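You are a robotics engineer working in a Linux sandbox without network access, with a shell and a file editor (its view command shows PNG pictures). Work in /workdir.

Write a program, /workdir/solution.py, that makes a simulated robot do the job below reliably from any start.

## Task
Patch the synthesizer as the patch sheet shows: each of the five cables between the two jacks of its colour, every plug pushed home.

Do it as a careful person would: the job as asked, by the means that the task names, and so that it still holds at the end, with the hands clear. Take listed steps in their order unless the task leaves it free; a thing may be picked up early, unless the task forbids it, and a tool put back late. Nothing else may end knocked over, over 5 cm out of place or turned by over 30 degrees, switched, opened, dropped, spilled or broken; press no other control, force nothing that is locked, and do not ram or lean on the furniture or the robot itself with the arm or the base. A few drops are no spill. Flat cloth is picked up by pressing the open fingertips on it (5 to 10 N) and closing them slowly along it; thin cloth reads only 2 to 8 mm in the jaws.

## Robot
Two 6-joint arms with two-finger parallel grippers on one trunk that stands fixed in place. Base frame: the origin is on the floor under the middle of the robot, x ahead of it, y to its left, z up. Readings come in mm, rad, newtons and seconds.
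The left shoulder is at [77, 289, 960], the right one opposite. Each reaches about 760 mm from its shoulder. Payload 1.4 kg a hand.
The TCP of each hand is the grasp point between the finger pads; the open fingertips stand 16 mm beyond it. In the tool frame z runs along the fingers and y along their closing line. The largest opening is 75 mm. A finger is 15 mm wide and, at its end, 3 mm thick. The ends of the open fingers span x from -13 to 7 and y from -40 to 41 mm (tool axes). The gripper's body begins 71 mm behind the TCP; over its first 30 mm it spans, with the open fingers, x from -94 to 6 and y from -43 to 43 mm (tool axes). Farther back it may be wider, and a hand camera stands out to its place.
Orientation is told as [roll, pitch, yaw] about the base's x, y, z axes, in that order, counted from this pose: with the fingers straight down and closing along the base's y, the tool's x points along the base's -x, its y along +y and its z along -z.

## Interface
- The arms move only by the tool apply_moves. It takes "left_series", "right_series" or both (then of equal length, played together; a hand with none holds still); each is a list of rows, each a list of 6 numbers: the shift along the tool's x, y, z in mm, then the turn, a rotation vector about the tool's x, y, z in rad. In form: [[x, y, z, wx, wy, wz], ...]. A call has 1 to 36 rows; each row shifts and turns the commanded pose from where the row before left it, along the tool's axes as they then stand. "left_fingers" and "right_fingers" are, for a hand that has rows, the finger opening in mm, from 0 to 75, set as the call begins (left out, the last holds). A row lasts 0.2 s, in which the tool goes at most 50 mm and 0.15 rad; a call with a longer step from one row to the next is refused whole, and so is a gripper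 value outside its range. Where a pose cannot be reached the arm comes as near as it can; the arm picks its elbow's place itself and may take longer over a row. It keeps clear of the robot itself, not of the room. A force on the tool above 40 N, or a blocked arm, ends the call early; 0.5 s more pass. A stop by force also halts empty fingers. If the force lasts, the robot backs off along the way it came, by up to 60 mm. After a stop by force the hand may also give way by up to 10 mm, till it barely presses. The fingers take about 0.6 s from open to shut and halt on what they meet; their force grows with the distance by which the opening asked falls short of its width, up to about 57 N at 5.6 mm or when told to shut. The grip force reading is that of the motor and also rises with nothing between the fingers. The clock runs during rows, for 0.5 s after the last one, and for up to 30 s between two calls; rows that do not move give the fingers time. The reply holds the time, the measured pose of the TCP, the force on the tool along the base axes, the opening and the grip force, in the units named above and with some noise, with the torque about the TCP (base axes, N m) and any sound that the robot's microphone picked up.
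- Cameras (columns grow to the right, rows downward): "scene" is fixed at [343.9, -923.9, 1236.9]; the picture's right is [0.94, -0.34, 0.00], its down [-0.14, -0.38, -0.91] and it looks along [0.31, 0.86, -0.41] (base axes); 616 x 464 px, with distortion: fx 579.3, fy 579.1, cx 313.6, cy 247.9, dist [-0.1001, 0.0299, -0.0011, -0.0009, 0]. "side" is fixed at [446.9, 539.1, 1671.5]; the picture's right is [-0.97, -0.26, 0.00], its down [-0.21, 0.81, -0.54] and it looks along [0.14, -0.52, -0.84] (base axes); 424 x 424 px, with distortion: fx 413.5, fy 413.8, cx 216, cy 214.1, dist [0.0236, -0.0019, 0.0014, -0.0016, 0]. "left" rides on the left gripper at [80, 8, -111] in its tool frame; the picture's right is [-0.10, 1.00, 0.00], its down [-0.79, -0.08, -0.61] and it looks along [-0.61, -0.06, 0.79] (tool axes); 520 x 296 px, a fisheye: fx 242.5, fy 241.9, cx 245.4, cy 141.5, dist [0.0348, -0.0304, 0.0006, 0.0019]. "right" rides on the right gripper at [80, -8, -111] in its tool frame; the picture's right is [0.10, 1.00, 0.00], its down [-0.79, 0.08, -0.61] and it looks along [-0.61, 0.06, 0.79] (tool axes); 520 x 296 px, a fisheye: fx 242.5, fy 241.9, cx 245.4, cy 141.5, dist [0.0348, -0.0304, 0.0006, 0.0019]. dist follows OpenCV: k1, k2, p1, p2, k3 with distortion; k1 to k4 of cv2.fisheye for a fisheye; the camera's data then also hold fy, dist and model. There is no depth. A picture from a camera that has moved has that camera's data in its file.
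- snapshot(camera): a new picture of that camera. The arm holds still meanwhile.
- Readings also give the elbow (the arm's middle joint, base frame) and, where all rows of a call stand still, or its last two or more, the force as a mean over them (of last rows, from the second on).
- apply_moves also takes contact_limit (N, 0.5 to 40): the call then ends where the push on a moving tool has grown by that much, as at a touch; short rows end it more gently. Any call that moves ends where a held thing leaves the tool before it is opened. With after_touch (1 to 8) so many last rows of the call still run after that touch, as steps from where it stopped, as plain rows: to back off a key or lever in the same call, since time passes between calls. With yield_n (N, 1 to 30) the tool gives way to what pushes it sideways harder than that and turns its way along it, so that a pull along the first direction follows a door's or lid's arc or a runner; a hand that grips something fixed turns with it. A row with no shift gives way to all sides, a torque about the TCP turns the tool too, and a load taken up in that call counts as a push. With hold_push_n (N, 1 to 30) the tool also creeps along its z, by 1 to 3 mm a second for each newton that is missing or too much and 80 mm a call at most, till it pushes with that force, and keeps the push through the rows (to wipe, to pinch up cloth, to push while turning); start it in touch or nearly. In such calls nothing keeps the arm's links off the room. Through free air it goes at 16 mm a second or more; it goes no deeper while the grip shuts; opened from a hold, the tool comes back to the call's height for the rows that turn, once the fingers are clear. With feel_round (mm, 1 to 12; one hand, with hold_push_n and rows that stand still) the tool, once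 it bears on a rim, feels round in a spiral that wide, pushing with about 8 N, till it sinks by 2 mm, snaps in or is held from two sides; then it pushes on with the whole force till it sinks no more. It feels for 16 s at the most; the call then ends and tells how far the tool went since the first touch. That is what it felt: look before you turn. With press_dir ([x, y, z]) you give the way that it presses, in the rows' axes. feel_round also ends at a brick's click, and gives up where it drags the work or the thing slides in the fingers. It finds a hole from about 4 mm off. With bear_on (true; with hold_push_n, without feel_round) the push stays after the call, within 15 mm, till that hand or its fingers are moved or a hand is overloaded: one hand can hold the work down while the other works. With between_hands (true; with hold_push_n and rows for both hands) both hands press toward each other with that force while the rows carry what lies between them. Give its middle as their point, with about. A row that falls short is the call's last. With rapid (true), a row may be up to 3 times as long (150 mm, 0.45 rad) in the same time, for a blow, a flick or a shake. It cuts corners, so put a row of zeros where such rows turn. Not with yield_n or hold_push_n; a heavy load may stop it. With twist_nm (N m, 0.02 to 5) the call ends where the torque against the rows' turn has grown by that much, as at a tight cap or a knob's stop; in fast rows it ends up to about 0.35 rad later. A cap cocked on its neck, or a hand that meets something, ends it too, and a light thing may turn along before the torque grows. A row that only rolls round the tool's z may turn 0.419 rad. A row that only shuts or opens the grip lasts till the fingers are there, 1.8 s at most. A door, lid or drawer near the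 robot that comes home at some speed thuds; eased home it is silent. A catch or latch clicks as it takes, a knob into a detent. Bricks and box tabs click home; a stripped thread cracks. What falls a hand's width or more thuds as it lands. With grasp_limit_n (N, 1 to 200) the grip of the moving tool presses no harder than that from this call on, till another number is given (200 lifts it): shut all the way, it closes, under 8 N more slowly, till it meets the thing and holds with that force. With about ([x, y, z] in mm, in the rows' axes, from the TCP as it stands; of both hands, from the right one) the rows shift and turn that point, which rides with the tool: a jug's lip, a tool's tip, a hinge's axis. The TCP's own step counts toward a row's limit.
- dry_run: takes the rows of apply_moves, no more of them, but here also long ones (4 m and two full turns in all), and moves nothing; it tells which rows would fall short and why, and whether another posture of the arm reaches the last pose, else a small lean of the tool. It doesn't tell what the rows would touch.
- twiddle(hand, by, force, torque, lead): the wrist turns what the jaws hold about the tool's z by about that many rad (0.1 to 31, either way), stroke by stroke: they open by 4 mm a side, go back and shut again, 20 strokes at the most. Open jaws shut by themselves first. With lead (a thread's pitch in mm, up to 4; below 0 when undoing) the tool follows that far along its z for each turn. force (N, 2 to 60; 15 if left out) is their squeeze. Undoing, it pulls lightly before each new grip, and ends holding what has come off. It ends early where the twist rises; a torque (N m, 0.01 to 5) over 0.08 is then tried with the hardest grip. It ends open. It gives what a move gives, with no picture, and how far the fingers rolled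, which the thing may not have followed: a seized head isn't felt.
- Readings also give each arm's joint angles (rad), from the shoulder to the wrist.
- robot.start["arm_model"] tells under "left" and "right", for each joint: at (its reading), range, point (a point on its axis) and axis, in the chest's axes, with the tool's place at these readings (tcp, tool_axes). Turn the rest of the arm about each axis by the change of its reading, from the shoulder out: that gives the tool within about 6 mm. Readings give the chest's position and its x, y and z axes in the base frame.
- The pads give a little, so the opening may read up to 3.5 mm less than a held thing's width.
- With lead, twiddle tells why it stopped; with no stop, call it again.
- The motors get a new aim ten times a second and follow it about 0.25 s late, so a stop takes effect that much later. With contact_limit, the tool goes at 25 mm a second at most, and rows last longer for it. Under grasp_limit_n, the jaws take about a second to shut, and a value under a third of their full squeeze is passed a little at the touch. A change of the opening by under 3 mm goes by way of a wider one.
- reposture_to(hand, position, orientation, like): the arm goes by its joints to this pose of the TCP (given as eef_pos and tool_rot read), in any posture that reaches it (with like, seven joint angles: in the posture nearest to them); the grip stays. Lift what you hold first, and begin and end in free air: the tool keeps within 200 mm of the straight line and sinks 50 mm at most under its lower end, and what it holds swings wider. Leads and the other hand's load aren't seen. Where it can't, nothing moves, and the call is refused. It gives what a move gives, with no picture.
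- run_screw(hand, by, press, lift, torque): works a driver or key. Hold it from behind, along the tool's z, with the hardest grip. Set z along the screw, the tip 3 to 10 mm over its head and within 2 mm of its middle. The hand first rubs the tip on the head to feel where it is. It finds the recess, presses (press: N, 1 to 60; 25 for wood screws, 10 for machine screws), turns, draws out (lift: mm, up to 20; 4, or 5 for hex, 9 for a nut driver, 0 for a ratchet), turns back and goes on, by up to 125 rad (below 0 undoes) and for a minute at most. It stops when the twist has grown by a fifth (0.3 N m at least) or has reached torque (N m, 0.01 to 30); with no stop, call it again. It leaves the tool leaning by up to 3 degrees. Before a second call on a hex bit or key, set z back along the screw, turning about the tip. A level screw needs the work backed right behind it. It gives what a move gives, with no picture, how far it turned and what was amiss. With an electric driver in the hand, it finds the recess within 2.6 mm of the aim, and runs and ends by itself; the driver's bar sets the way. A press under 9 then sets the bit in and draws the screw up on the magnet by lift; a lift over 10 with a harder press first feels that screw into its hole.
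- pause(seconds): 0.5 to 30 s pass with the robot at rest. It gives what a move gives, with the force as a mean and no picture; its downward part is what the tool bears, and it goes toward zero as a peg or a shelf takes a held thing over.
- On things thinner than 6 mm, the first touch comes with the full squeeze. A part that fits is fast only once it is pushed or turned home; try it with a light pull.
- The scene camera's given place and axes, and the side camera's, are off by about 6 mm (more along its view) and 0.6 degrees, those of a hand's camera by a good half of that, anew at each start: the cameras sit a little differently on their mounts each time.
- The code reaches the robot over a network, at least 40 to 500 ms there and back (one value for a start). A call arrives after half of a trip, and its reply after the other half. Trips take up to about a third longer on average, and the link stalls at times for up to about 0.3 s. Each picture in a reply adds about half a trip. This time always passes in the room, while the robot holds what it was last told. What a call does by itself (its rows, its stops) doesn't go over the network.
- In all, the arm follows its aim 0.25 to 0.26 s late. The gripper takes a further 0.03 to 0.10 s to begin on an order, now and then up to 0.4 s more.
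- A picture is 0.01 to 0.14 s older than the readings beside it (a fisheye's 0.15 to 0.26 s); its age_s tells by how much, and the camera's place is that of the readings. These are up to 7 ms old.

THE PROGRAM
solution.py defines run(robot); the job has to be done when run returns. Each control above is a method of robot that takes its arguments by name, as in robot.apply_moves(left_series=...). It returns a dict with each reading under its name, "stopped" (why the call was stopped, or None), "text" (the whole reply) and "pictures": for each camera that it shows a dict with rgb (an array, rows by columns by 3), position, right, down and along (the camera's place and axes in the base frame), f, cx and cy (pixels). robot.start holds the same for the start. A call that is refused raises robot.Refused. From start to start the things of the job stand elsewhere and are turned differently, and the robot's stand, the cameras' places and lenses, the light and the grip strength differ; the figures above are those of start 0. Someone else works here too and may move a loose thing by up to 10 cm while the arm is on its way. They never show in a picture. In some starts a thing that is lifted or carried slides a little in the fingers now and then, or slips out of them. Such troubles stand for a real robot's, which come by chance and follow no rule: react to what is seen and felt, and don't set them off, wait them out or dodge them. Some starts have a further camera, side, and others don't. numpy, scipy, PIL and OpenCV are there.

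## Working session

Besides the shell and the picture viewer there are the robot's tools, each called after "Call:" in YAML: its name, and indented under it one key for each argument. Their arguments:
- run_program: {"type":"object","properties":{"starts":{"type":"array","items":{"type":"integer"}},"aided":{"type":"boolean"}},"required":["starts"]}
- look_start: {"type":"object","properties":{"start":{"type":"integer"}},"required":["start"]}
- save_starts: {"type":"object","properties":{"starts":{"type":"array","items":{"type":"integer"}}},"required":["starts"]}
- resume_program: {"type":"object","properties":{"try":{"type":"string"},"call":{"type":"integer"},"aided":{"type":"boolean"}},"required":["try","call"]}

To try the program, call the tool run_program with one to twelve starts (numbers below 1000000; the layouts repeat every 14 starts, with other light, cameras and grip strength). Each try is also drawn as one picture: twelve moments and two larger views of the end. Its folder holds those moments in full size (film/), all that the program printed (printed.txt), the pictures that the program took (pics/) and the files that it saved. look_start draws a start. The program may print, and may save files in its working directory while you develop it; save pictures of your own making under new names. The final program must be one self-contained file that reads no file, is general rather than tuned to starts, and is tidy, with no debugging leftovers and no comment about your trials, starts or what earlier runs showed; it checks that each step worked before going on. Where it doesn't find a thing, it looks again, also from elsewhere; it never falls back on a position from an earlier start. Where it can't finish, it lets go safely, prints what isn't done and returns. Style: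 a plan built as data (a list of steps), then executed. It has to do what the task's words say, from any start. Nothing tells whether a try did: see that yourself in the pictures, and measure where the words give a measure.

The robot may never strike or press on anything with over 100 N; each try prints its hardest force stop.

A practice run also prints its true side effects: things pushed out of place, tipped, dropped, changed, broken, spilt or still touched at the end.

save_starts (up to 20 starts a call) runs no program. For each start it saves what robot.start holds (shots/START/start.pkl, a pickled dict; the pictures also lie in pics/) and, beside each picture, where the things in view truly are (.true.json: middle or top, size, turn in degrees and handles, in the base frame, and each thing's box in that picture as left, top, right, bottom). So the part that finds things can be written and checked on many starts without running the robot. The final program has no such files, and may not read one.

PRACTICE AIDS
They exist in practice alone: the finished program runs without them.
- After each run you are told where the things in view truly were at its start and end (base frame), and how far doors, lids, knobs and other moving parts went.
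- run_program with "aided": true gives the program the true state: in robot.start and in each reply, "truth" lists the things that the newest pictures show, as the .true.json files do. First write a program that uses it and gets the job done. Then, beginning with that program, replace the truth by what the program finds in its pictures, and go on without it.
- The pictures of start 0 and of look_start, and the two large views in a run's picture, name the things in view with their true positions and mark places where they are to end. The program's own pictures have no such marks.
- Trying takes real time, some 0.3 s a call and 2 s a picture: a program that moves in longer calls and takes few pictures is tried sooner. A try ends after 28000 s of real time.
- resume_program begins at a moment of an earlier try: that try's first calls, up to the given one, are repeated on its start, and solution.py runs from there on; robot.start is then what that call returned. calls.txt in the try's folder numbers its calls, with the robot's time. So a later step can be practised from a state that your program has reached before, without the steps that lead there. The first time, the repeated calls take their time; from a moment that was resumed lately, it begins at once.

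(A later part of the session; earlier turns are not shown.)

View /workdir/runs/027_start2009/film.png

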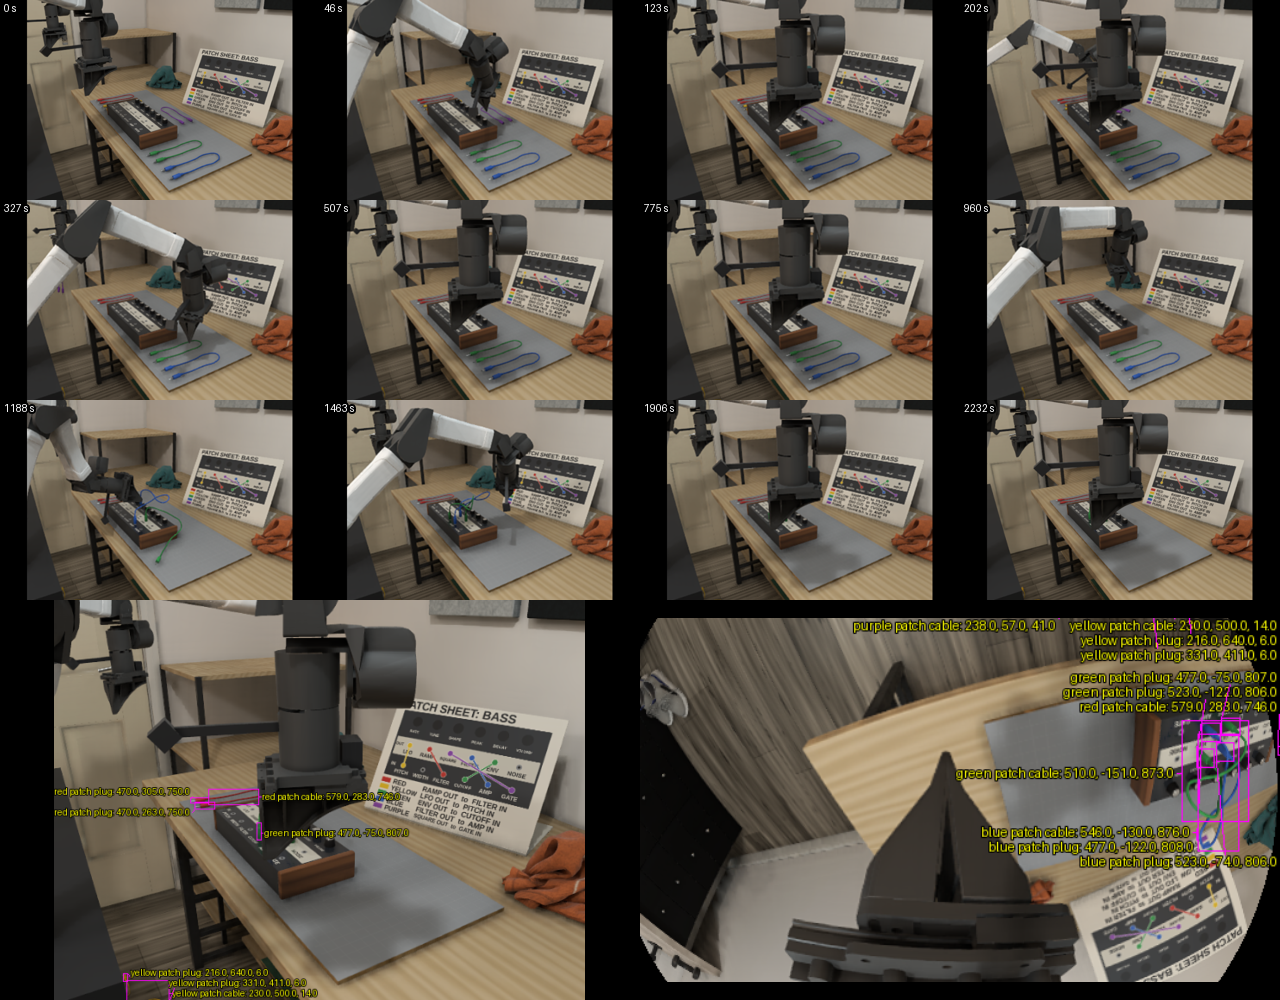

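```bash
cd /workdir/src; wc -l *.py; cat g_work.py | head -420
```

```text
   158 a_geo.py
   266 b_cam.py
   213 c_arm.py
   431 d_world.py
    47 e_sheet.py
   267 e_sight.py
    92 e_upright.py
   523 f_plan.py
   882 g_work.py
   115 z_run.py
  2994 total


# ---------------------------------------------------------------- the work

# Places round the synthesizer to look at for loose plugs (table frame).
ZONES = np.array([[-30, 280, -45], [-30, -280, -45], [175, -20, -45], [0, 0, 10], [-105, 0, -45],
                  [130, 260, -45], [130, -260, -45], [-30, 480, -45], [-30, -480, -45]])
# Where a sheet that stands behind the mat has its drawing.
SHEET = np.array([[400 + z / 2, y, z] for y in range(-240, 241, 60) for z in (20, 100, 180)])
HANGING = 470.  # how high a plug is lifted for its whole cable to hang
SURE_BITE = 2.3  # how far past a plug's axis the fingertips should reach
GENTLE_GRIP = 10  # newtons, for closing the jaws on the ground
UNSEEN, MISSING = 3., 99.  # what a plug's distance from home is taken to be if it cannot be seen, and if it is gone
# How a held plug may differ from what is expected: shifts along its axes, then its axis toward its x and y.
HOLD_SPREAD = np.array([3, 2.5, 5, .15, .03])
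AIM = np.array([-.7, .5, 0])  # where the pin is set down: from the jack's middle away from the hand, and toward the other arm
SLANTS = rad([0, -2, 2, -4, 4, -6, 6])  # how far from upright a plug may be put in
RUBS = (3.3, 5., 6.5)  # the circles in which it is then rubbed round

Way = namedtuple("Way", "cost grasp relay lay", defaults=[None] * 3)


def differs(eyes, spot, views):
    """From 0 to 1, how much a look from these eyes adds to the earlier looks at the spot."""
    angles = [np.arccos(np.clip(unit(eyes - spot) @ unit(view.pose.p - spot), -1, 1)) for view in views]
    return np.min([np.ones(len(eyes))] + [(angle / rad(45)) ** 2 for angle in angles], 0)


class Patcher(Planner):
    """Finds, takes and seats plugs."""

    def __init__(self, robot):
        super().__init__(robot)
        self.patch, self.order = {}, []  # the two jacks of each colour, and the order of the colours
        self.behind = set()  # the cables that are still to be brought out from behind the synthesizer
        self.lying = {colour: [] for colour in COLOURS}  # where loose plugs were last seen
        self.staged = {colour: [] for colour in COLOURS}  # where each cable's next plug has been laid so far
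        self.failed = {colour: [] for colour in COLOURS}  # the grasps that have failed since each cable was last taken
        self.strewn = {}  # points along each cable that has not been touched yet
        self.home, self.doubted = set(), Counter()  # the jacks whose plugs are home, and how often that was doubted
        self.suspects = set()  # the jacks whose plugs had been home, and may have come out
        self.checked = False  # whether all plugs have been looked at since the last was touched
        self.held, self.spread = None, None  # the held plug's pose in the tool frame, and how unsure that is
        self.setbacks, self.moves = Counter(), Counter()  # for each colour: failed steps, and times it was laid anew
        self.strained = False  # whether the last push took more force than a plug needs
        self.dragged = False  # whether the last thing done to a whole cable was to drag it

    # -- finding

    def look_at(self, spot, views):
        """Add a picture of a spot on the table to these views, from a new direction."""
        earlier = [view for view in views if self.in_sight(view, spot[None])[0] and norm(view.pose.p - spot) < FARTHEST_LOOK]

        def worth(eyes, jacks):
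            steepness = np.minimum(unit(eyes - spot)[:, 2] / .7, 1) ** 2
            return differs(eyes, spot, earlier) * steepness * (1 + np.minimum(jacks, 6) / 8) / np.maximum(norm(eyes - spot), 230)

        view = self.view_from_best(self.arms.values(), spot, worth)
        if view:
            views.append(view)

    def sheet_views(self):
        """Pictures in which the patch sheet may show: from the fixed cameras, then from the hands."""
        for arm in self.arms.values():
            self.park(arm)
        yield from map(self.picture, self.fixed)
        for y, arm in itertools.product((0, 100, -100, 200, -200), self.arms.values()):
            poses = [self.panel @ Pose([x, y, z], tool_axes(rad(yaw), rad(tilt))) for x, z, yaw, tilt in itertools.product(
                (40, -40, -120), (130, 200), range(-60, 61, 10), (45, 60, 75))]
            poses = [pose for pose in poses if self.can_take(arm, pose, 12, 10, .1) and min(self.clearance(arm, pose, 12)) > 40]
            poses.sort(key=lambda pose: -in_open_view(arm.lens, arm.lens.project(self.table @ SHEET, pose @ arm.camera), 8).sum())
            self.park(self.other(arm))
            path = poses and self.route(arm, poses[0], 12)
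            if path:
                arm.play(path, rest=2)
                yield self.picture(arm.hand)

    def read_sheet(self, views):
        """The two jacks of each colour."""
        patch = next(filter(None, map(read_drawing, itertools.chain(views, self.sheet_views()))), None)
        if patch is None:
            raise Trouble("the patch sheet cannot be read")
        return patch

    def survey(self):
        views = []
        for spot in self.table @ ZONES[[0, 2, 1]]:
            for _ in range(2):
                self.look_at(spot, views)
        for colour in COLOURS:
            self.lying[colour] = self.loose_plugs(views, colour)
            self.strewn[colour] = self.cable_on_mat(views, colour, 1)[0]
            check_lying(self, colour, self.lying[colour])  # DEV
        for colour in COLOURS:
            if not self.lying[colour]:
                with contextlib.suppress(Trouble):
                    self.locate(colour)
        return views

    def locate(self, colour):
        """Look for a colour's loose plugs: where they were last seen, then all round. Gives the pictures."""
        spots, views = list(self.table @ ZONES), []
        if self.lying[colour]:
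            last = np.mean([plug.middle for plug in self.lying[colour]], 0)
            spots = [last] + sorted(spots, key=lambda spot: norm(spot - last))
        for spot in spots:
            for _ in range(2):
                self.look_at(spot, views)
            plugs = self.loose_plugs(views[-6:], colour)
            if plugs and (plugs[-1].evidence < 1.25 or len(plugs) == 1 and self.anchor(colour) is None):
                self.look_at(plugs[-1].middle, views)
                plugs = self.loose_plugs(views[-6:], colour)
            plugs = [plug for plug in plugs if plug.evidence > 1.1]
            check_lying(self, colour, plugs)  # DEV
            if plugs:
                self.lying[colour] = plugs
                return views[-6:]
        raise Trouble(f"no loose {colour} plug is in sight")

    def trace(self, colour, views):
        """Points along a loose cable, its direction at each, and about how far each is from its middle."""
        ends = [plug.middle for plug in self.lying[colour]]
        for least in (1, 2):
            points, tangents = self.cable_on_mat(views, colour, least)
            from_ends = cdist(points, ends).min(1)
            if least == 1 and len(points):
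                for _ in range(2):
                    self.look_at(points[from_ends.argmax()], views)
        log("trace", len(points), len(points) and (from_ends.max(), self.panel.inv() @ points[from_ends.argmax()]))  # DEV
        return points, tangents, max(from_ends.max(initial=0), 150) - from_ends

    def anchor(self, colour):
        """Where a plug of this colour is seated, or None."""
        return next((self.panel @ jack_place(jack) for jack in self.seated if self.seated[jack] == colour), None)

    def litter(self, colours):
        """Points on the loose plugs and cables of these colours."""
        points = [plug.at(s) for colour in colours for plug in self.lying[colour] for s in range(0, 200, 30)]
        return np.reshape(points + [point for colour in colours for point in self.strewn.get(colour, ())], (-1, 3))

    def stages_for(self, colour, jack, plug):
        """The places to lay this plug on its way to the jack."""
        own = [other.at(s) for other in self.lying[colour] for s in (0, 30) if norm(other.middle - plug.middle) > 45]
        others = np.vstack([self.litter(set(COLOURS) - {colour}), *own, *self.staged[colour]])
        return self.stages(plug, self.panel @ jack_place(jack), others, self.anchor(colour))

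    def lanes_for(self, colour, panel_too=False):
        """The places to lay out the cable of this colour."""
        goal = self.panel @ np.mean([jack_place(jack) for jack in self.patch[colour]], 0)
        later = self.order[self.order.index(colour) + 1:]
        return self.lanes(goal, self.litter(set(COLOURS) - {colour}), self.litter(later), panel_too)

    # -- taking and laying down

    def refit(self, grasp, colour):
        """The grasp, corrected by a look from the hand that hovers over the plug."""
        before = grasp.plug
        view = self.picture(grasp.arm.hand)
        view.doubt, view.spread = .3, 0

        sight = unit(before.middle - view.pose.p)
        known = UP if grasp.height < 1.5 and sight[2] < -.45 else 1.5 * sight  # one picture tells nothing of distance

        def prior(plug):
            shift = plug.middle - before.middle
            return np.r_[shift / 3, shift @ known, (plug.back - before.back) / [.15, .15, .05]]

        windows = [self.loose_window(view, colour, before.middle)]
        plug = fit_plug(windows, before, prior)
        evidence = plug_evidence(windows, plug)
        log(f"refit by {plug.middle - before.middle} turn {np.degrees(wrap(azimuth(plug.back) - azimuth(before.back))):.0f} evidence {evidence:.2f} {windows[0].agreement(plug)}")  # DEV
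        if evidence < -.4:
            raise Trouble("the plug is no longer where it was seen")
        refitted = grasp.again(plug)
        fits = evidence > .3 and self.can_take(grasp.arm, refitted.tool, grasp.opening, 0, 0) and refitted.hover()
        return refitted if fits and not self.snagged(refitted) else grasp

    def set_down(self, touch, force):
        """Bring the hand from its hover to a touch. Gives the shift that the command needs there."""
        arm, hover = touch.arm, touch.hover()
        near = touch.tool.nudged(.2 * hover.minus(touch.tool))
        arm.line(near, step=10, rest=2)
        trim = .7 * (near.p - arm.pose.p) * [1, 1, 0]
        if arm.joints(touch.tool.shifted(trim - 2 * UP), 0, 0) is None:
            trim = np.zeros(3)
        target = touch.tool.shifted(trim)
        if touch.height < 1.5:
            target = arm.pressing(target.shifted(-2 * UP), [0, 0, 16], force)
        with contextlib.suppress(Trouble):
            arm.line(target, step=4, rest=2)
            high = (arm.pose.p - touch.tool.p)[2]
            if high > 3 and arm.force[2] < 4:
                arm.line(target.shifted(-min(high, 6) * UP), step=3, rest=2)
        log("set down off by", arm.pose.minus(touch.tool) * [1, 1, 1, 57, 57, 57])  # DEV
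        return trim

    def take(self, grasp, colour):
        """Pick a plug up."""
        arm, plug = grasp.arm, grasp.plug
        self.failed[colour].append(grasp)
        self.park(self.other(arm))
        self.travel(arm, grasp.hover(), fingers=grasp.opening)
        grasp = self.refit(grasp, colour)
        self.set_down(grasp, 3)
        self.holder, self.trail = arm, [grasp.hover()]
        self.held, self.spread = grasp.held, HOLD_SPREAD * (1 + grasp.deeper / 13)
        arm.grip(0, GENTLE_GRIP)
        if not 7 < arm.opening < 14:
            opening = arm.opening
            self.let_go(arm, grasp.opening, grasp.hover())
            raise Trouble(f"the plug's body is not in the jaws (they read {opening:.1f} mm)")
        self.lying[colour] = [other for other in self.lying[colour] if other is not plug] or [plug]
        self.strewn.pop(colour, None)
        arm.line(grasp.hover(), step=15, rest=2, grasp_limit_n=FULL_GRIP)
        check_hand(self, arm, colour, grasp.held)  # DEV
        self.check_grip()
        self.failed[colour] = []

    def check_grip(self):
        if not 7 < self.holder.opening < 14:
            raise Trouble("the plug has slipped")

    def let_go(self, arm, opening, backoff):
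        opening = min(max(opening, arm.opening + 6), 75)
        try:
            arm.grip(opening)
        except Trouble:
            arm.grip(opening)
        self.holder = self.held = None
        arm.line(backoff, step=12)

    def carry(self, colour, place, target):
        """Take the held plug to a pose over a place; over the top of the standing cables if its own has to span the panel."""
        arm, anchor = self.holder, self.anchor(colour)
        self.park(self.other(arm))
        if anchor is not None and self.ground(place) > self.mat and norm(anchor - place) > 2 * PITCH < norm(target.p - arm.pose.p):
            for pose in (arm.pose, target):
                way = (pose.p - anchor) * [1, 1, 0]
                high = Pose(anchor + way * min(1, 190 / norm(way)) + 215 * UP, pose.R)
                self.travel(arm, self.raised(arm, high, 0, 12), load=self.held.p)
                film(self)  # DEV
        self.travel(arm, target, load=self.held.p)
        self.check_grip()

    def lay(self, lay, colour):
        """Lay the held plug down."""
        self.carry(colour, lay.point, lay.hover())
        self.set_down(lay, 1)
        self.let_go(lay.arm, NARROW, lay.hover())
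        self.lying[colour] = [lay.plug]
        film(self)  # DEV

    def take_pin(self, helper, pinch, back):
        """Close the other hand on the pin of the held plug, drawing back along it while the jaws meet the body."""
        for step in (-3.5, 0, 3.5, 7):
            helper.approach(pinch.shifted(-step * back), -pinch.R[:, 2], 1.5)
            helper.grip(0)
            log("PIN", step, helper.opening)  # DEV
            if helper.opening < 6:
                break
            helper.grip(AJAR)
        if not .7 < helper.opening < 6:
            raise Trouble("the other hand does not get hold of the pin")

    def take_back(self, arm, plug, relay):
        """Close the hand on a plug that the other has by its pin; wider and deeper if the plug has swung aside."""
        for deeper in (0, 5, 10):
            tool = relay.held.inv() @ Pose([0, 0, deeper])
            if deeper:
                arm.grip(NARROW)
                arm.line(plug @ tool @ Pose([0, 0, -25]), step=10)
                arm.grip(next((wide for wide in (52, 40, 30) if not hands_clash(arm.hand, tool, wide, relay.helper, 3)), NARROW))
            arm.approach(plug @ tool, -plug.R[:, 0], 1.5)
            film(self, self.holder)  # DEV
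            arm.grip(0)
            if 7 < arm.opening < 14:
                self.holder, self.trail = arm, [arm.aim]
                self.held, self.spread = relay.held.shifted([0, 0, -deeper / 2]), HOLD_SPREAD * (1 + deeper / 10)
                return

    def change_hold(self, relay, colour):
        """Take a new hold of the plug in the air, while the other hand has its pin."""
        arm, helper, hold = self.holder, self.other(self.holder), relay.helper
        self.carry(colour, relay.plug.p, relay.plug @ self.held.inv())
        plug = arm.pose @ self.held
        self.travel(helper, plug @ hold @ STAND_OFF, fingers=AJAR)
        try:
            self.take_pin(helper, plug @ hold, plug.R[:, 2])
            film(self, helper); check_hand(self, arm, colour, self.held)  # DEV
            tools, self.holder = swing(self.held, relay.held), helper
            arm.grip(NARROW)
            plug = Pose(helper.pose @ hold.inv().p, helper.pose.R @ hold.R.T)
            arm.follow([plug @ tool for tool in tools[1:-1]], 10)
            self.take_back(arm, plug, relay)
        finally:
            idle = self.other(self.holder)
            idle.grip(NARROW)
            idle.line(idle.pose @ STAND_OFF, step=12)
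        check_hand(self, arm, colour, self.held)  # DEV
        self.check_grip()

    def bring_along(self, haul, colour):
        """Lift the held plug till its cable hangs, and lay the cable out, its other plug first."""
        arm = self.holder
        self.travel(arm, self.raised(arm, arm.pose, self.mat + HANGING - arm.pose.p[2], 12))
        film(self)  # DEV
        self.travel(arm, haul.path[0])
        self.check_grip()
        self.lying[colour] = [haul.other]
        arm.line(haul.path[1], step=15, rest=8)
        film(self)  # DEV
        arm.follow(haul.path[2:], 15)
        self.trail = [arm.aim]
        film(self)  # DEV
        self.lay(haul.lay, colour)
        self.lying[colour].append(haul.other)

    def holds_cable(self, arm, colour):
        """Whether the jaws feel a cable, or the hand's camera sees it right at the fingertips."""
        if arm.opening > .6:
            return True
        view = self.picture(arm.hand)
        spots = arm.pose @ np.array(list(itertools.product(range(-4, 9, 2), range(-6, 7, 2), range(14, 24, 2))))
        log("holds", view.sample(view.colour(colour), view.project(spots)).mean())  # DEV
        return view.sample(view.colour(colour), view.project(spots)).mean() > .1

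    def lay_by_the_middle(self, pinch, lane, colour):
        """Lift a loose cable by its middle and lay it out where its plugs are easy to take."""
        arm, (plugs, path) = pinch.arm, lane
        self.park(self.other(arm))
        self.travel(arm, pinch.hover(), fingers=pinch.opening)
        self.set_down(pinch, 6)
        film(self, arm)  # DEV
        arm.grip(0)
        self.holder, self.trail = arm, [pinch.hover()]
        self.strewn.pop(colour, None)
        arm.line(pinch.hover(), step=10, rest=2)
        for pose in (pinch.tool, path[0]):
            self.travel(arm, self.raised(arm, pose, HANGING_LEG + 100 + self.mat - pose.p[2], 0))
            film(self)  # DEV
            if not self.holds_cable(arm, colour):
                self.holder = None
                raise Trouble("the cable does not hang from the fingertips")
        self.lying[colour] = plugs
        arm.line(path[0], step=15, rest=12)
        film(self)  # DEV
        arm.follow(path[1:], 15, rest=2)
        film(self)  # DEV
        self.let_go(arm, WIDE, Touch(self, arm, path[-1], WIDE).hover())
        film(self)  # DEV

    def drag(self, path):
        """Slide the shut fingertips over the mat, and a cable with them."""
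        arm = path[0].arm
        self.park(self.other(arm))
        self.travel(arm, path[0].hover(), fingers=0)
        trim = self.set_down(path[0], 2)
        film(self, arm)  # DEV
        arm.play([arm.pressing(touch.tool.shifted(trim - 2 * UP), [0, 0, 16], 2) for touch in path[1:]], rest=2)
        film(self, arm)  # DEV
        arm.line(path[-1].hover(), step=8)

    def move_by_cable(self, colour, seating, views, panel_too):
        """Lay a loose cable out by its middle, or else draw it nearer. Tells whether either could be done."""
        points, tangents, off_middle = self.trace(colour, views)
        pinch, drag = self.choose_pinch(points, tangents, off_middle), None
        lane = pinch and self.choose_lane(pinch, seating, self.lanes_for(colour, panel_too))
        if not pinch or pinch.cost > 2.4 - self.setbacks[colour] / 5 and not self.dragged:
            drag = self.choose_drag(points, off_middle)
        self.dragged = bool(drag)
        if drag:
            self.drag(drag)
        elif lane:
            self.lay_by_the_middle(pinch, lane, colour)
            self.moves[colour] += 1
            self.failed[colour] = []
        return bool(drag or lane)

    def lay_out(self, colour, seating, views, panel_too=False):
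        """Take a step toward laying a loose cable out where its plugs are easy to take. Tells whether there was one."""
        ways = []
        for plug, hand in itertools.product(self.lying[colour], HANDS):
            grasp = self.choose_grasp(plug, {}, self.clutter(views, plug), self.failed[colour], [hand])
            haul = grasp and self.choose_haul(grasp.arm, grasp.held, seating, self.lanes_for(colour, panel_too))
            ways += [(grasp, haul)] if haul else []
        grasp, haul = min(ways, key=lambda way: way[0].cost + way[1].cost / 2, default=(None, None))
        sure = haul and grasp.bite > SURE_BITE and self.setbacks[colour] % 3 < 2 and len(self.failed[colour]) < 3
        if not sure and self.move_by_cable(colour, seating, views, panel_too):
            return True
        if haul:
            self.take(grasp, colour)
            self.bring_along(haul, colour)
            self.moves[colour] += 1
        return bool(haul)

    def bring_out(self, colour, jack):
        """One try at getting a cable out from behind the synthesizer; the bare panel may serve to pass it from hand to hand.

        Tells whether it lies beside the synthesizer, or has to wait for room there.
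        """
        seating = self.seating_costs(jack)
        if any(self.choose_haul(arm, in_hand(rad(100)), seating, self.lanes_for(colour)) for arm in self.arms.values()):
            views = self.locate(colour)
            if any(map(self.hemmed_in, self.lying[colour])):
                if not self.lay_out(colour, seating, views, all(self.ground(plug.middle) <= self.mat for plug in self.lying[colour])):
                    raise Trouble(f"no hand gets at the {colour} cable")
                return False
        self.behind.remove(colour)
        return True

    def way_from(self, grasp, colour, jack, seating):
        """The best way from this grasp to the jack: straight, by a new hold in the air, or by laying the plug down."""
        cost, place = grasp.cost + 5 * (grasp.bite < SURE_BITE), self.panel @ jack_place(jack)
        if grasp.direct:
            return Way(cost, grasp)
        more, relay = self.choose_relay(grasp.arm, grasp.held, seating, grasp.point, place, self.anchor(colour))
        if relay and self.setbacks[colour] % 4 < 3:
            return Way(cost + more - 2, grasp, relay=relay)
        more, lay = self.choose_lay(grasp.arm, grasp.lean, seating, self.stages_for(colour, jack, grasp.plug))
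        return Way(cost + more + 3, grasp, lay=lay)
```

```bash
cd /workdir/src; sed -n 420,882p g_work.py
```

```text
        return Way(cost + more + 3, grasp, lay=lay)

    def fetch(self, colour, jack):
        """Take a plug so that it can go into the jack, or else make that easier. Tells whether a plug is held."""
        seating, place, loose = self.seating_costs(jack), self.panel @ jack_place(jack), self.anchor(colour) is None
        try:
            views = self.locate(colour)
        except Trouble:
            if loose:
                raise
            self.unplug(colour, seating)
            return False
        for plug, own in itertools.product(self.lying[colour], self.patch[colour]):
            if plug.back[2] > .8 and norm(self.panel.inv() @ plug.tip - jack_place(own) - ENTERED * UP) < 10:
                self.seated[own] = colour
                return False
        failed = self.failed[colour]
        grasps = filter(None, [self.choose_grasp(plug, seating, self.clutter(views, plug), failed) for plug in self.lying[colour]])
        way = min((self.way_from(grasp, colour, jack, seating) for grasp in grasps), default=Way(np.inf),
                  key=lambda way: way.cost + norm(way.grasp.point - place) / 15)
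        hopeless = way.cost == np.inf or len(failed) > 3 or way.cost > 28 and len(failed) > 0
        awkward = hopeless or way.cost > 28 or way.grasp.bite < SURE_BITE or any(map(self.lies_behind, self.lying[colour]))
        if loose and awkward and (self.moves[colour] < 3 or hopeless) and self.lay_out(colour, seating, views):
            return False
        if not loose and (hopeless and self.setbacks[colour] > 1 or way.lay and len(self.staged[colour]) > 3):
            self.unplug(colour, seating)
            return False
        if way.cost == np.inf:
            raise Blocked(f"no hand gets at a {colour} plug")
        self.take(way.grasp, colour)
        if way.relay:
            self.change_hold(way.relay, colour)
        elif way.lay:
            self.staged[colour].append(way.lay.plug.middle)
            self.lay(way.lay, colour)
        return not way.lay

    # -- seating

    def watch(self, arm, spot, views):
        """A picture of a spot just over the panel from this arm, as much from the side as the others allow."""
        def worth(eyes, jacks):
            way = unit(eyes - spot)
            value = differs(eyes, spot, views) * np.minimum(jacks, 8) * (jacks > 4) * norm(way[:, :2]) ** 2
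            if self.holder:
                value *= .3 + abs(way @ self.holder.pose.R[:, 1])
            return value * np.clip((way[:, 2] - .15) / .2, 0, 1) / norm(eyes - spot)

        return self.view_from_best([arm], spot, worth)

    def fit_hold(self, colour, view, outlines, spread):
        """Fit the held plug to a new picture and to earlier outlines. Gives the outlines that show it."""
        self.check_grip()
        if view is None or view.doubt > 1.5 or behind_cables(view, colour, self.holder.pose @ self.held):
            log("no view", view and view.doubt)  # DEV
            return outlines
        tried = outlines + [Outline(view, colour, self.holder.pose, self.held)]
        held, shown = fit_upright(tried, squared(self.held), FINGERS_FROM + 6, spread)
        axis = held.R[:, 2]  # DEV
        log(f"hold {held.p} was {self.held.p} lean {np.degrees(np.arctan2(-axis[0], -axis[2])):.1f} side {np.degrees(axis[1]):.1f} {shown} from {self.panel.inv() @ view.pose.p}")  # DEV
        if not shown[-1] or abs(held.p[1]) > 5.5:
            return outlines
        self.held = held
        check_hand(self, self.holder, colour, held, False)  # DEV
        return list(itertools.compress(tried, shown))

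    def measure_hold(self, colour, shunned):
        """Find how the plug sits in the hand, from two looks of the other that differ from the shunned. Gives the outlines.

        The plug is lifted over the cables if it does not show at first.
        """
        arm, views, outlines = self.holder, list(shunned), []
        for look in range(5):
            if look == 2 and self.can_take(arm, arm.aim.shifted(40 * UP), 12):
                arm.line(arm.aim.shifted(40 * UP), step=10, rest=3)
                views = [outline.view for outline in outlines]
            view = self.watch(self.other(arm), arm.pose @ self.held @ [0, 0, PIN + 2], views)
            views += [view] if view else []
            outlines = self.fit_hold(colour, view, outlines, self.spread)
            if len(outlines) > 1:
                break
        if not outlines:
            raise Trouble("the plug does not show in the hand")
        return outlines

    def touching(self, tool, height):
        """The command for the held pin to stand so far over the panel; or, below 0, to press on it or sink into a jack."""
        return self.holder.pressing(tool.shifted(height * UP), self.held.p, max(-height / 2.5, 0))

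    def sweep(self, mouth, cable, turn):
        """Slide the pin over the panel to push a cable off the jack, each way in turn. Tells whether there was room."""
        arm, middle = self.holder, cable[norm(cable) < norm(cable).min() + 3].mean(0)
        across = heading(azimuth(np.linalg.eigh(np.cov(cable.T))[1][:, 2]) + np.pi / 2)
        across, tool = across * np.copysign(1, across @ middle) * (-1) ** (turn // 2), mouth @ self.held.inv()
        for way, side in itertools.product((across, -across), (5 * (-1) ** turn, -5 * (-1) ** turn)):
            track = [tool.shifted(side * np.cross(UP, way) + s * way) for s in np.linspace(middle @ way - 9, 22, 12)]
            if all(self.can_take(arm, pose, 12) and min(self.clearance(arm, pose, 12)) > 2 for pose in track):
                log("SWEEP", way @ self.panel.R, side, middle @ self.panel.R, len(cable))  # DEV
                trim = arm.approach(track[0].shifted(7 * UP), UP, 1.5)
                arm.play([self.touching(track[0].shifted(trim), height) for height in (4, 1, -2)]
                         + [self.touching(pose.shifted(trim), -2) for pose in track], rest=2)
                log("swept to", (arm.pose @ self.held.p - mouth.p) @ self.panel.R, arm.force); film(self, self.other(arm))  # DEV
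                arm.line(track[-1].shifted(20 * UP), step=6)
                return True
        return False

    def line_up(self, colour, mouth, outlines):
        """Bring the pin just over the jack, as the other hand's camera sees it.

        Gives the shift that the command needs, or None if the plug turns in the fingers meanwhile.
        """
        arm, watcher, trim, lean = self.holder, self.other(self.holder), 0., lean_of(self.held)
        for _ in range(3):
            trim = arm.approach(mouth.shifted(5 * UP) @ self.held.inv(), UP, .6, trim)
            before, spot = self.held, arm.pose @ self.held @ [0, 0, PIN + 2]
            if self.sees_past_holder(watcher, watcher.pose @ watcher.camera, spot):
                view = self.look(watcher)
            else:
                log("hidden")  # DEV
                view = self.watch(watcher, spot, [outline.view for outline in outlines[:-1]])
            self.fit_hold(colour, view, outlines[:-1], HOLD_SPREAD / 2)
            if abs(lean_of(self.held) - lean) > rad(7):
                return None
            if norm(((arm.pose @ self.held.p) - (arm.pose @ before.p))[:2]) < .6:
                break
        return trim

    def enter(self, mouth, trim):
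        """Let the pin down into the jack, lightly, and rub it round if it stands on the rim. Tells whether it is in."""
        arm, tool = self.holder, (mouth @ self.held.inv()).shifted(trim)
        ways = [[self.touching(tool, height) for height in (3, 1, -1, -3, -5)]]
        ways += [[self.touching(tool.shifted(radius * heading(turn)), -5) for turn in rad(range(0, 390, 24))] for radius in RUBS]
        depths = []
        for way in ways:
            arm.play(way + [self.touching(tool, -7)], rest=3)
            log("enter tip", arm.pose @ self.held.p - mouth.p, arm.force)  # DEV
            depths.append((mouth.p - arm.pose @ self.held.p)[2])
            if depths[-1] > max([4.8] + [depth + 1.2 for depth in depths[:-1]][:1]) and arm.force[2] < 8:
                return True
        return False

    def push(self, mouth, most):
        """Push the entered plug straight down, harder and harder, till it snaps or up to this force."""
        arm, held, before = self.holder, self.held, self.ear.snaps
        entered = arm.pose @ held.p

        def at(height):
            return Pose([*entered[:2], mouth.p[2] + height], mouth.R) @ held.inv()

        for force in range(5, most + 1, 3):
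            depth = max((arm.pose @ held.p - mouth.p)[2] - 1.5, HOME - 3)
            arm.line(arm.pressing(at(depth), held.p, force), rest=3)
            log("push", force, "tip", arm.pose @ held.p - mouth.p, arm.force, self.ear.snaps - before)  # DEV
            self.strained = arm.force[2] > 16
            if self.ear.snaps > before or norm(arm.force) > force + 10:
                break
        arm.line(at(max((arm.pose @ held.p - mouth.p)[2], HOME)), rest=2)

    def grip_anew(self, mouth):
        """Take a fresh hold of the plug that stands in the jack, as steep as the arm allows. Gives the upright mouth."""
        arm, tip = self.holder, self.holder.pose @ self.held.p
        upright = Pose(mouth.p, rot([0, 0, azimuth(mouth.R[:, 0])]))
        plug = Pose([*tip[:2], max(tip[2], mouth.p[2] + ENTERED - 2)], upright.R)
        for held in (in_hand(rad(lean)) for lean in (65, 70, 75, 80)):
            if all(self.can_take(arm, plug.shifted(h * UP) @ held.inv(), NARROW, 5, .08) for h in (0, HOME - ENTERED)):
                arm.line(arm.pose, rest=2)
                arm.grip(16)
                arm.line(plug @ held.inv(), step=4, rest=2)
                arm.line((plug @ held.inv()).shifted(.7 * (plug.p - arm.pose @ held.p)), rest=2)
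                arm.grip(0)
                self.held = held
                log("regrip", arm.pose @ held.p - plug.p)  # DEV
                self.check_grip()
                return upright
        return mouth

    def push_home(self, mouth):
        """Push the entered plug till it snaps, with a fresh hold where it jams or the hand lacks room, and let go."""
        before = self.ear.snaps
        with contextlib.suppress(Trouble):
            self.park(self.other(self.holder))
        tips, rest = self.clearance(self.holder, mouth.shifted(HOME * UP) @ self.held.inv(), NARROW)
        self.push(mouth, 17 if tips > 2 and rest > 7 else 5)
        for most in (17, 17, 20):
            if self.ear.snaps == before:
                mouth = self.grip_anew(mouth)
                self.push(mouth, most)
        self.withdraw()

    def withdraw(self):
        """Let go of a plug that stands in a jack."""
        arm = self.holder
        self.let_go(arm, NARROW, self.raised(arm, arm.pose @ Pose([0, 0, -22]), 6, NARROW))
        with contextlib.suppress(Trouble):
            arm.line(self.raised(arm, arm.pose @ Pose([0, 0, -15]), 55, NARROW), step=20)

    def mend_hold(self, colour, jack):
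        """Take a better hold of a plug that does not go into its jack. Tells whether there was one."""
        arm, place = self.holder, self.panel @ jack_place(jack)
        _, relay = self.choose_relay(arm, self.held, self.seating_costs(jack), arm.pose.p, place, self.anchor(colour))
        if relay:
            self.change_hold(relay, colour)
        return bool(relay)

    def drape_anew(self, colour, over, turn):
        """Lift the held plug high and bring it down from before or behind this pose, so that its cable falls differently."""
        arm, anchor = self.holder, self.anchor(colour)
        middle = over.p if anchor is None else (over.p + anchor) / 2
        self.park(self.other(arm))
        log("DRAPE", turn)  # DEV
        for place, height in ((middle, 250), (over.p + 90 * (-1) ** turn * self.panel.R[:, 0], 110)):
            with contextlib.suppress(Trouble):
                self.travel(arm, self.raised(arm, Pose([*place[:2], over.p[2]], over.R), height, 12), load=self.held.p)

    def insert(self, colour, jack):
        """Carry the held plug to its jack, clear that of cables, and push the plug in."""
        arm, views, shunned, sweeps, misses, mends = self.holder, [], [], 0, 0, 0

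        def too_flat(seat):
            return mends < 2 and lean_of(self.held) > rad(77) and (seat.cost > 2.6 or misses)

        for _ in range(12):
            seat = self.seat_for(arm, self.held, jack, slants=SLANTS, shunned=shunned)
            if seat is None or misses == 3 or too_flat(seat):
                if self.mend_hold(colour, jack):
                    misses, mends = 0, mends + 1
                    continue
                if seat is None or misses == 3:
                    raise Trouble("the plug sits too badly in the hand")
                mends = 2
            log("mouth turn", np.degrees(seat.turn), seat.cost)  # DEV
            over = seat.mouth.shifted(16 * UP) @ self.held.inv()
            if norm(over.p - arm.pose.p) > 35 or norm(over.minus(arm.pose)[3:]) > .3:
                self.carry(colour, seat.mouth.p, over.shifted(24 * UP))
            arm.line(over, step=8, rest=3)
            outlines = self.measure_hold(colour, views[-misses:][:1] if misses else [])
            views = [outline.view for outline in outlines]
            seat = self.seat_for(arm, self.held, jack, seat.turn + rad([0, -7.5, 7.5]), SLANTS)
            if seat is None or too_flat(seat) or norm((seat.mouth.p - arm.pose @ self.held.p)[:2]) > 20:
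                continue
            cable = self.cable_at(jack, views)
            if sweeps < 6 and (norm(cable) < PLUG_RADIUS + 1).sum() > 4:
                sweeps += 1
                if sweeps % 3 == 2 or not self.sweep(seat.mouth, cable, sweeps // 2):
                    shunned.append(seat.turn)
                    self.drape_anew(colour, over, len(shunned) + self.setbacks[colour])
                continue
            mouth = seat.mouth.shifted(seat.mouth.R @ (AIM * [1, 1 if arm.hand == "right" else -1, 0]))
            trim = self.line_up(colour, mouth, outlines)
            if trim is not None and self.enter(mouth, trim):
                self.seated[jack] = colour
                self.push_home(mouth)
                return
            arm.line(arm.pose.shifted(12 * UP), step=6)
            misses += 1
        raise Trouble("the pin does not find the jack")

    def gap_at(self, views, jack, colour):
        """How far the plug in a jack stands from home, and the evidence that there is one."""
        place, fits = self.panel @ jack_place(jack), []

        def prior(plug):
            return np.r_[(plug.tip - place)[:2] / .4, (plug.tip[2] - place[2] - HOME) / 8, plug.back[:2] / .05]

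        windows = [Window(view, colour, self.panel, place + 18 * UP) for view in views]
        for gap in (0, 6):
            plug = fit_plug(windows, Plug(place + (HOME + MIDDLE + gap) * UP, UP), prior)
            fits.append((plug_evidence(windows, plug), plug.tip[2] - place[2] - HOME))
        evidence, gap = max(fits)
        log(f"gap {jack} {gap:.1f} evidence {evidence:.2f} of {len(views)}")  # DEV
        check_seat(self, jack, colour)  # DEV
        return gap, evidence

    def inspect(self, jack, views):
        """How far the plug in a jack stands from home; one that seems to stand out is looked at again. Adds to the views."""
        spot, gap = self.panel @ jack_place(jack) + 8 * UP, UNSEEN
        arms = sorted(self.arms.values(), key=lambda arm: norm(spot - SHOULDER[arm.hand]))
        for arm in [arms[0], *arms, arms[1], None]:
            if len(views) > 1:
                fitted, evidence = self.gap_at(views, jack, self.seated[jack])
                gap = fitted if evidence > .7 else MISSING if evidence < -1.5 else UNSEEN
                if gap < 2.6 or gap != UNSEEN and abs(evidence) > 2:
                    break
            view = arm and self.watch(arm, spot, views)
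            views += [view] if view else []
        return gap

    def take_seated(self, jack, gap):
        """Take hold of a plug that stands in its jack, so far from home. Gives the pose at the jack's mouth."""
        colour = self.seated.pop(jack)
        seating = self.seating_costs(jack)
        hand, lean = min(seating, key=seating.get, default=(None, None))
        seat = hand and self.seat_for(self.arms[hand], in_hand(rad(lean)), jack)
        self.seated[jack] = colour
        if seat is None:
            raise Blocked("no hand gets at the seated plug")
        arm, held = self.arms[hand], in_hand(rad(lean))
        tool = seat.mouth.shifted((HOME + gap) * UP) @ held.inv()
        self.park(self.other(arm))
        self.travel(arm, self.raised(arm, tool @ Pose([0, 0, -30]), 40, NARROW), fingers=NARROW + 2)
        arm.approach(tool, -tool.R[:, 2], 1.5)
        arm.grip(0)
        self.holder, self.held, self.trail = arm, held, [tool.shifted(50 * UP)]
        self.check_grip()
        return seat.mouth

    def pull_out(self, jack):
        """Draw the held plug out of its jack, harder and harder."""
        arm, tool = self.holder, self.holder.pose
        for force in range(6, 31, 4):
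            if arm.pose.p[2] < tool.p[2] + 11:
                arm.line(arm.pressing(tool.shifted(10 * UP), self.held.p, -force), rest=2)
                log("pull", force, arm.pose.p - tool.p, arm.force, arm.opening)  # DEV
        if arm.pose.p[2] < tool.p[2] + 11 or not 7 < arm.opening < 14:
            arm.line(tool, rest=2)
            self.withdraw()
            raise Blocked("the plug does not come out of its jack")
        self.note_empty(jack)
        self.spread = HOLD_SPREAD
        arm.line(self.raised(arm, tool, 50, 12), step=10)

    def seat_again(self, colour, jack):
        """Push home a plug that stands in its jack; every other time, take it out and put it in anew."""
        gap = self.inspect(jack, [])
        if gap == MISSING:
            self.note_empty(jack)
            self.lying[colour] = [Plug(self.panel @ jack_place(jack), UP)]
            raise Trouble("the plug does not stand in its jack")
        mouth = self.take_seated(jack, np.clip(gap, 1, 6))
        if self.doubted[jack] in (2, 4):
            self.pull_out(jack)
            self.insert(colour, jack)
        else:
            self.push_home(mouth)

    def unplug(self, colour, seating):
        """Pull the seated plug of a cable whose other plug cannot be had, and lay the whole cable out anew."""
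        jack = next(jack for jack in self.seated if self.seated[jack] == colour)
        self.staged[colour], self.failed[colour] = [], []
        self.take_seated(jack, 0)
        haul = self.choose_haul(self.holder, self.held, seating, self.lanes_for(colour))
        if not haul:
            self.withdraw()
            raise Blocked(f"the {colour} cable cannot be laid out anew")
        self.pull_out(jack)
        self.bring_along(haul, colour)

    def plug_in(self, colour, jack):
        """One try at getting a plug of this colour home in this jack. Tells whether it is; else the cable may lie better."""
        self.checked, before = False, self.ear.snaps
        if jack in self.seated:
            self.seat_again(colour, jack)
        elif self.fetch(colour, jack):
            self.insert(colour, jack)
        else:
            return False
        snapped = self.ear.snaps > before or self.ear.home > len(self.home)
        if self.strained or not snapped:
            gap, weary = self.inspect(jack, []), self.doubted[jack] > 4
            if not (gap < (4 if weary else 2.6) or gap == UNSEEN) or not (snapped or weary or jack in self.suspects):
                self.doubted[jack] += 1
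                raise Trouble("the plug does not go home")
            self.ear.home += weary and not snapped
        self.note_home(jack)
        return True

    def note_home(self, jack):
        colour = self.seated[jack]
        self.home.add(jack)
        self.staged[colour] = []
        if self.home.issuperset(self.patch[colour]):
            self.lying[colour] = []

    def note_empty(self, jack):
        del self.seated[jack]
        self.home.discard(jack)
        self.suspects.discard(jack)

    def review(self, closely=False):
        """Take those plugs as no longer home that were heard to pop or are seen to stand out. Tells whether all is well."""
        popped, views = len(self.home) - self.ear.home, []
        gaps = {jack: self.inspect(jack, views) for jack in sorted(self.home) if popped > 0 or closely}
        ranked = sorted(gaps, key=lambda jack: 2 * self.doubted[jack] - gaps[jack])
        loose = [jack for i, jack in enumerate(ranked) if i < popped or 4 < gaps[jack] < MISSING and self.doubted[jack] < 2]
        if gaps: log("POPPED" if loose else "REVIEWED", loose, gaps)  # DEV
        self.home.difference_update(loose)
        self.suspects.update(loose)
        self.doubted.update(loose)
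        return not loose

    def check_all(self, *_):
        """Look at every plug that should be home, and clear the hands. Tells whether all are."""
        self.checked = True
        well = self.review(closely=True)
        self.free_hands()
        return well

    # -- when something has gone wrong

    def put_back(self, colour, jack):
        """Lay the held plug down for another try; with its whole cable, if that is loose."""
        arm, seating, pose = self.holder, self.seating_costs(jack), self.holder.pose @ self.held
        haul = self.anchor(colour) is None and self.choose_haul(arm, self.held, seating, self.lanes_for(colour))
        if haul:
            self.bring_along(haul, colour)
            return
        stages = self.stages_for(colour, jack, Plug(pose @ [0, 0, MIDDLE], pose.R[:, 2]))
        _, lay = self.choose_lay(arm, lean_of(self.held), seating, stages)
        if lay:
            self.lay(lay, colour)

    def bring_over_mat(self, colour):
        """Take what the hand holds to the nearest place over the mat, if it is near the edge of the table."""
        arm, anchor = self.holder, self.anchor(colour)
        if arm.opening < .4 or (self.table.inv() @ arm.pose.p)[0] > MAT[0, 0] + 20:
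            return
        self.park(self.other(arm))
        places = self.table @ np.array(list(itertools.product((-30, 20, 70), (-300, -240, 240, 300), [40])))
        for place in sorted(places, key=lambda place: norm(place - arm.pose.p)):
            outward = azimuth(place - SHOULDER[arm.hand])
            for axes in (rot((outward - azimuth(arm.pose.p - SHOULDER[arm.hand])) * UP) @ arm.pose.R, tool_axes(outward, .3)):
                if (anchor is None or norm(place - anchor) < 300) and self.free_in_air(arm, Pose(place, axes)):
                    self.travel(arm, Pose(place, axes))
                    return

    def recover(self, colour, jack):
        """After a step has failed: take a held plug back the way it came and lay it down, and clear the hands."""
        arm = self.holder
        if arm and self.held and 7 < arm.opening < 14 and jack not in self.seated:
            with contextlib.suppress(Trouble):
                self.park(self.other(arm))
                reached = np.argmin([norm(pose.p - arm.pose.p) for pose in self.trail])
                arm.follow(self.trail[reached::-1], 15)
                self.put_back(colour, jack)
        if self.holder and self.held and jack not in self.seated:
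            with contextlib.suppress(Trouble):
                self.bring_over_mat(colour)
            self.lying[colour] = [Plug([*arm.pose.p[:2], self.ground(arm.pose.p)], UP)]
        if jack in self.seated and self.ear.home > len(self.home) and not self.doubted[jack]:
            self.note_home(jack)
        self.free_hands()

    def lowered(self, arm):
        """The pose straight below the hand from which a thing that it lets go has no way to fall."""
        pose = arm.pose
        for lower in (arm.pose.shifted(-depth * UP) for depth in range(10, 500, 10)):
            if (not self.can_take(arm, lower, WIDE) or min(self.clearance(arm, lower, WIDE)) < 15
                    or lower.p[2] < self.ground(lower.p) + 40):
                break
            pose = lower
        return pose

    def free_hands(self):
        arm = self.holder
        if arm:
            with contextlib.suppress(Trouble):
                arm.line(self.lowered(arm) if arm.opening > .4 else arm.pose, step=15)
            with contextlib.suppress(Trouble):
                self.let_go(arm, WIDE, self.raised(arm, arm.pose @ Pose([0, 0, -20]), 20, WIDE))
            self.holder = self.held = None
        for arm in 2 * list(self.arms.values()):
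            with contextlib.suppress(Trouble):
                self.park(arm)
```

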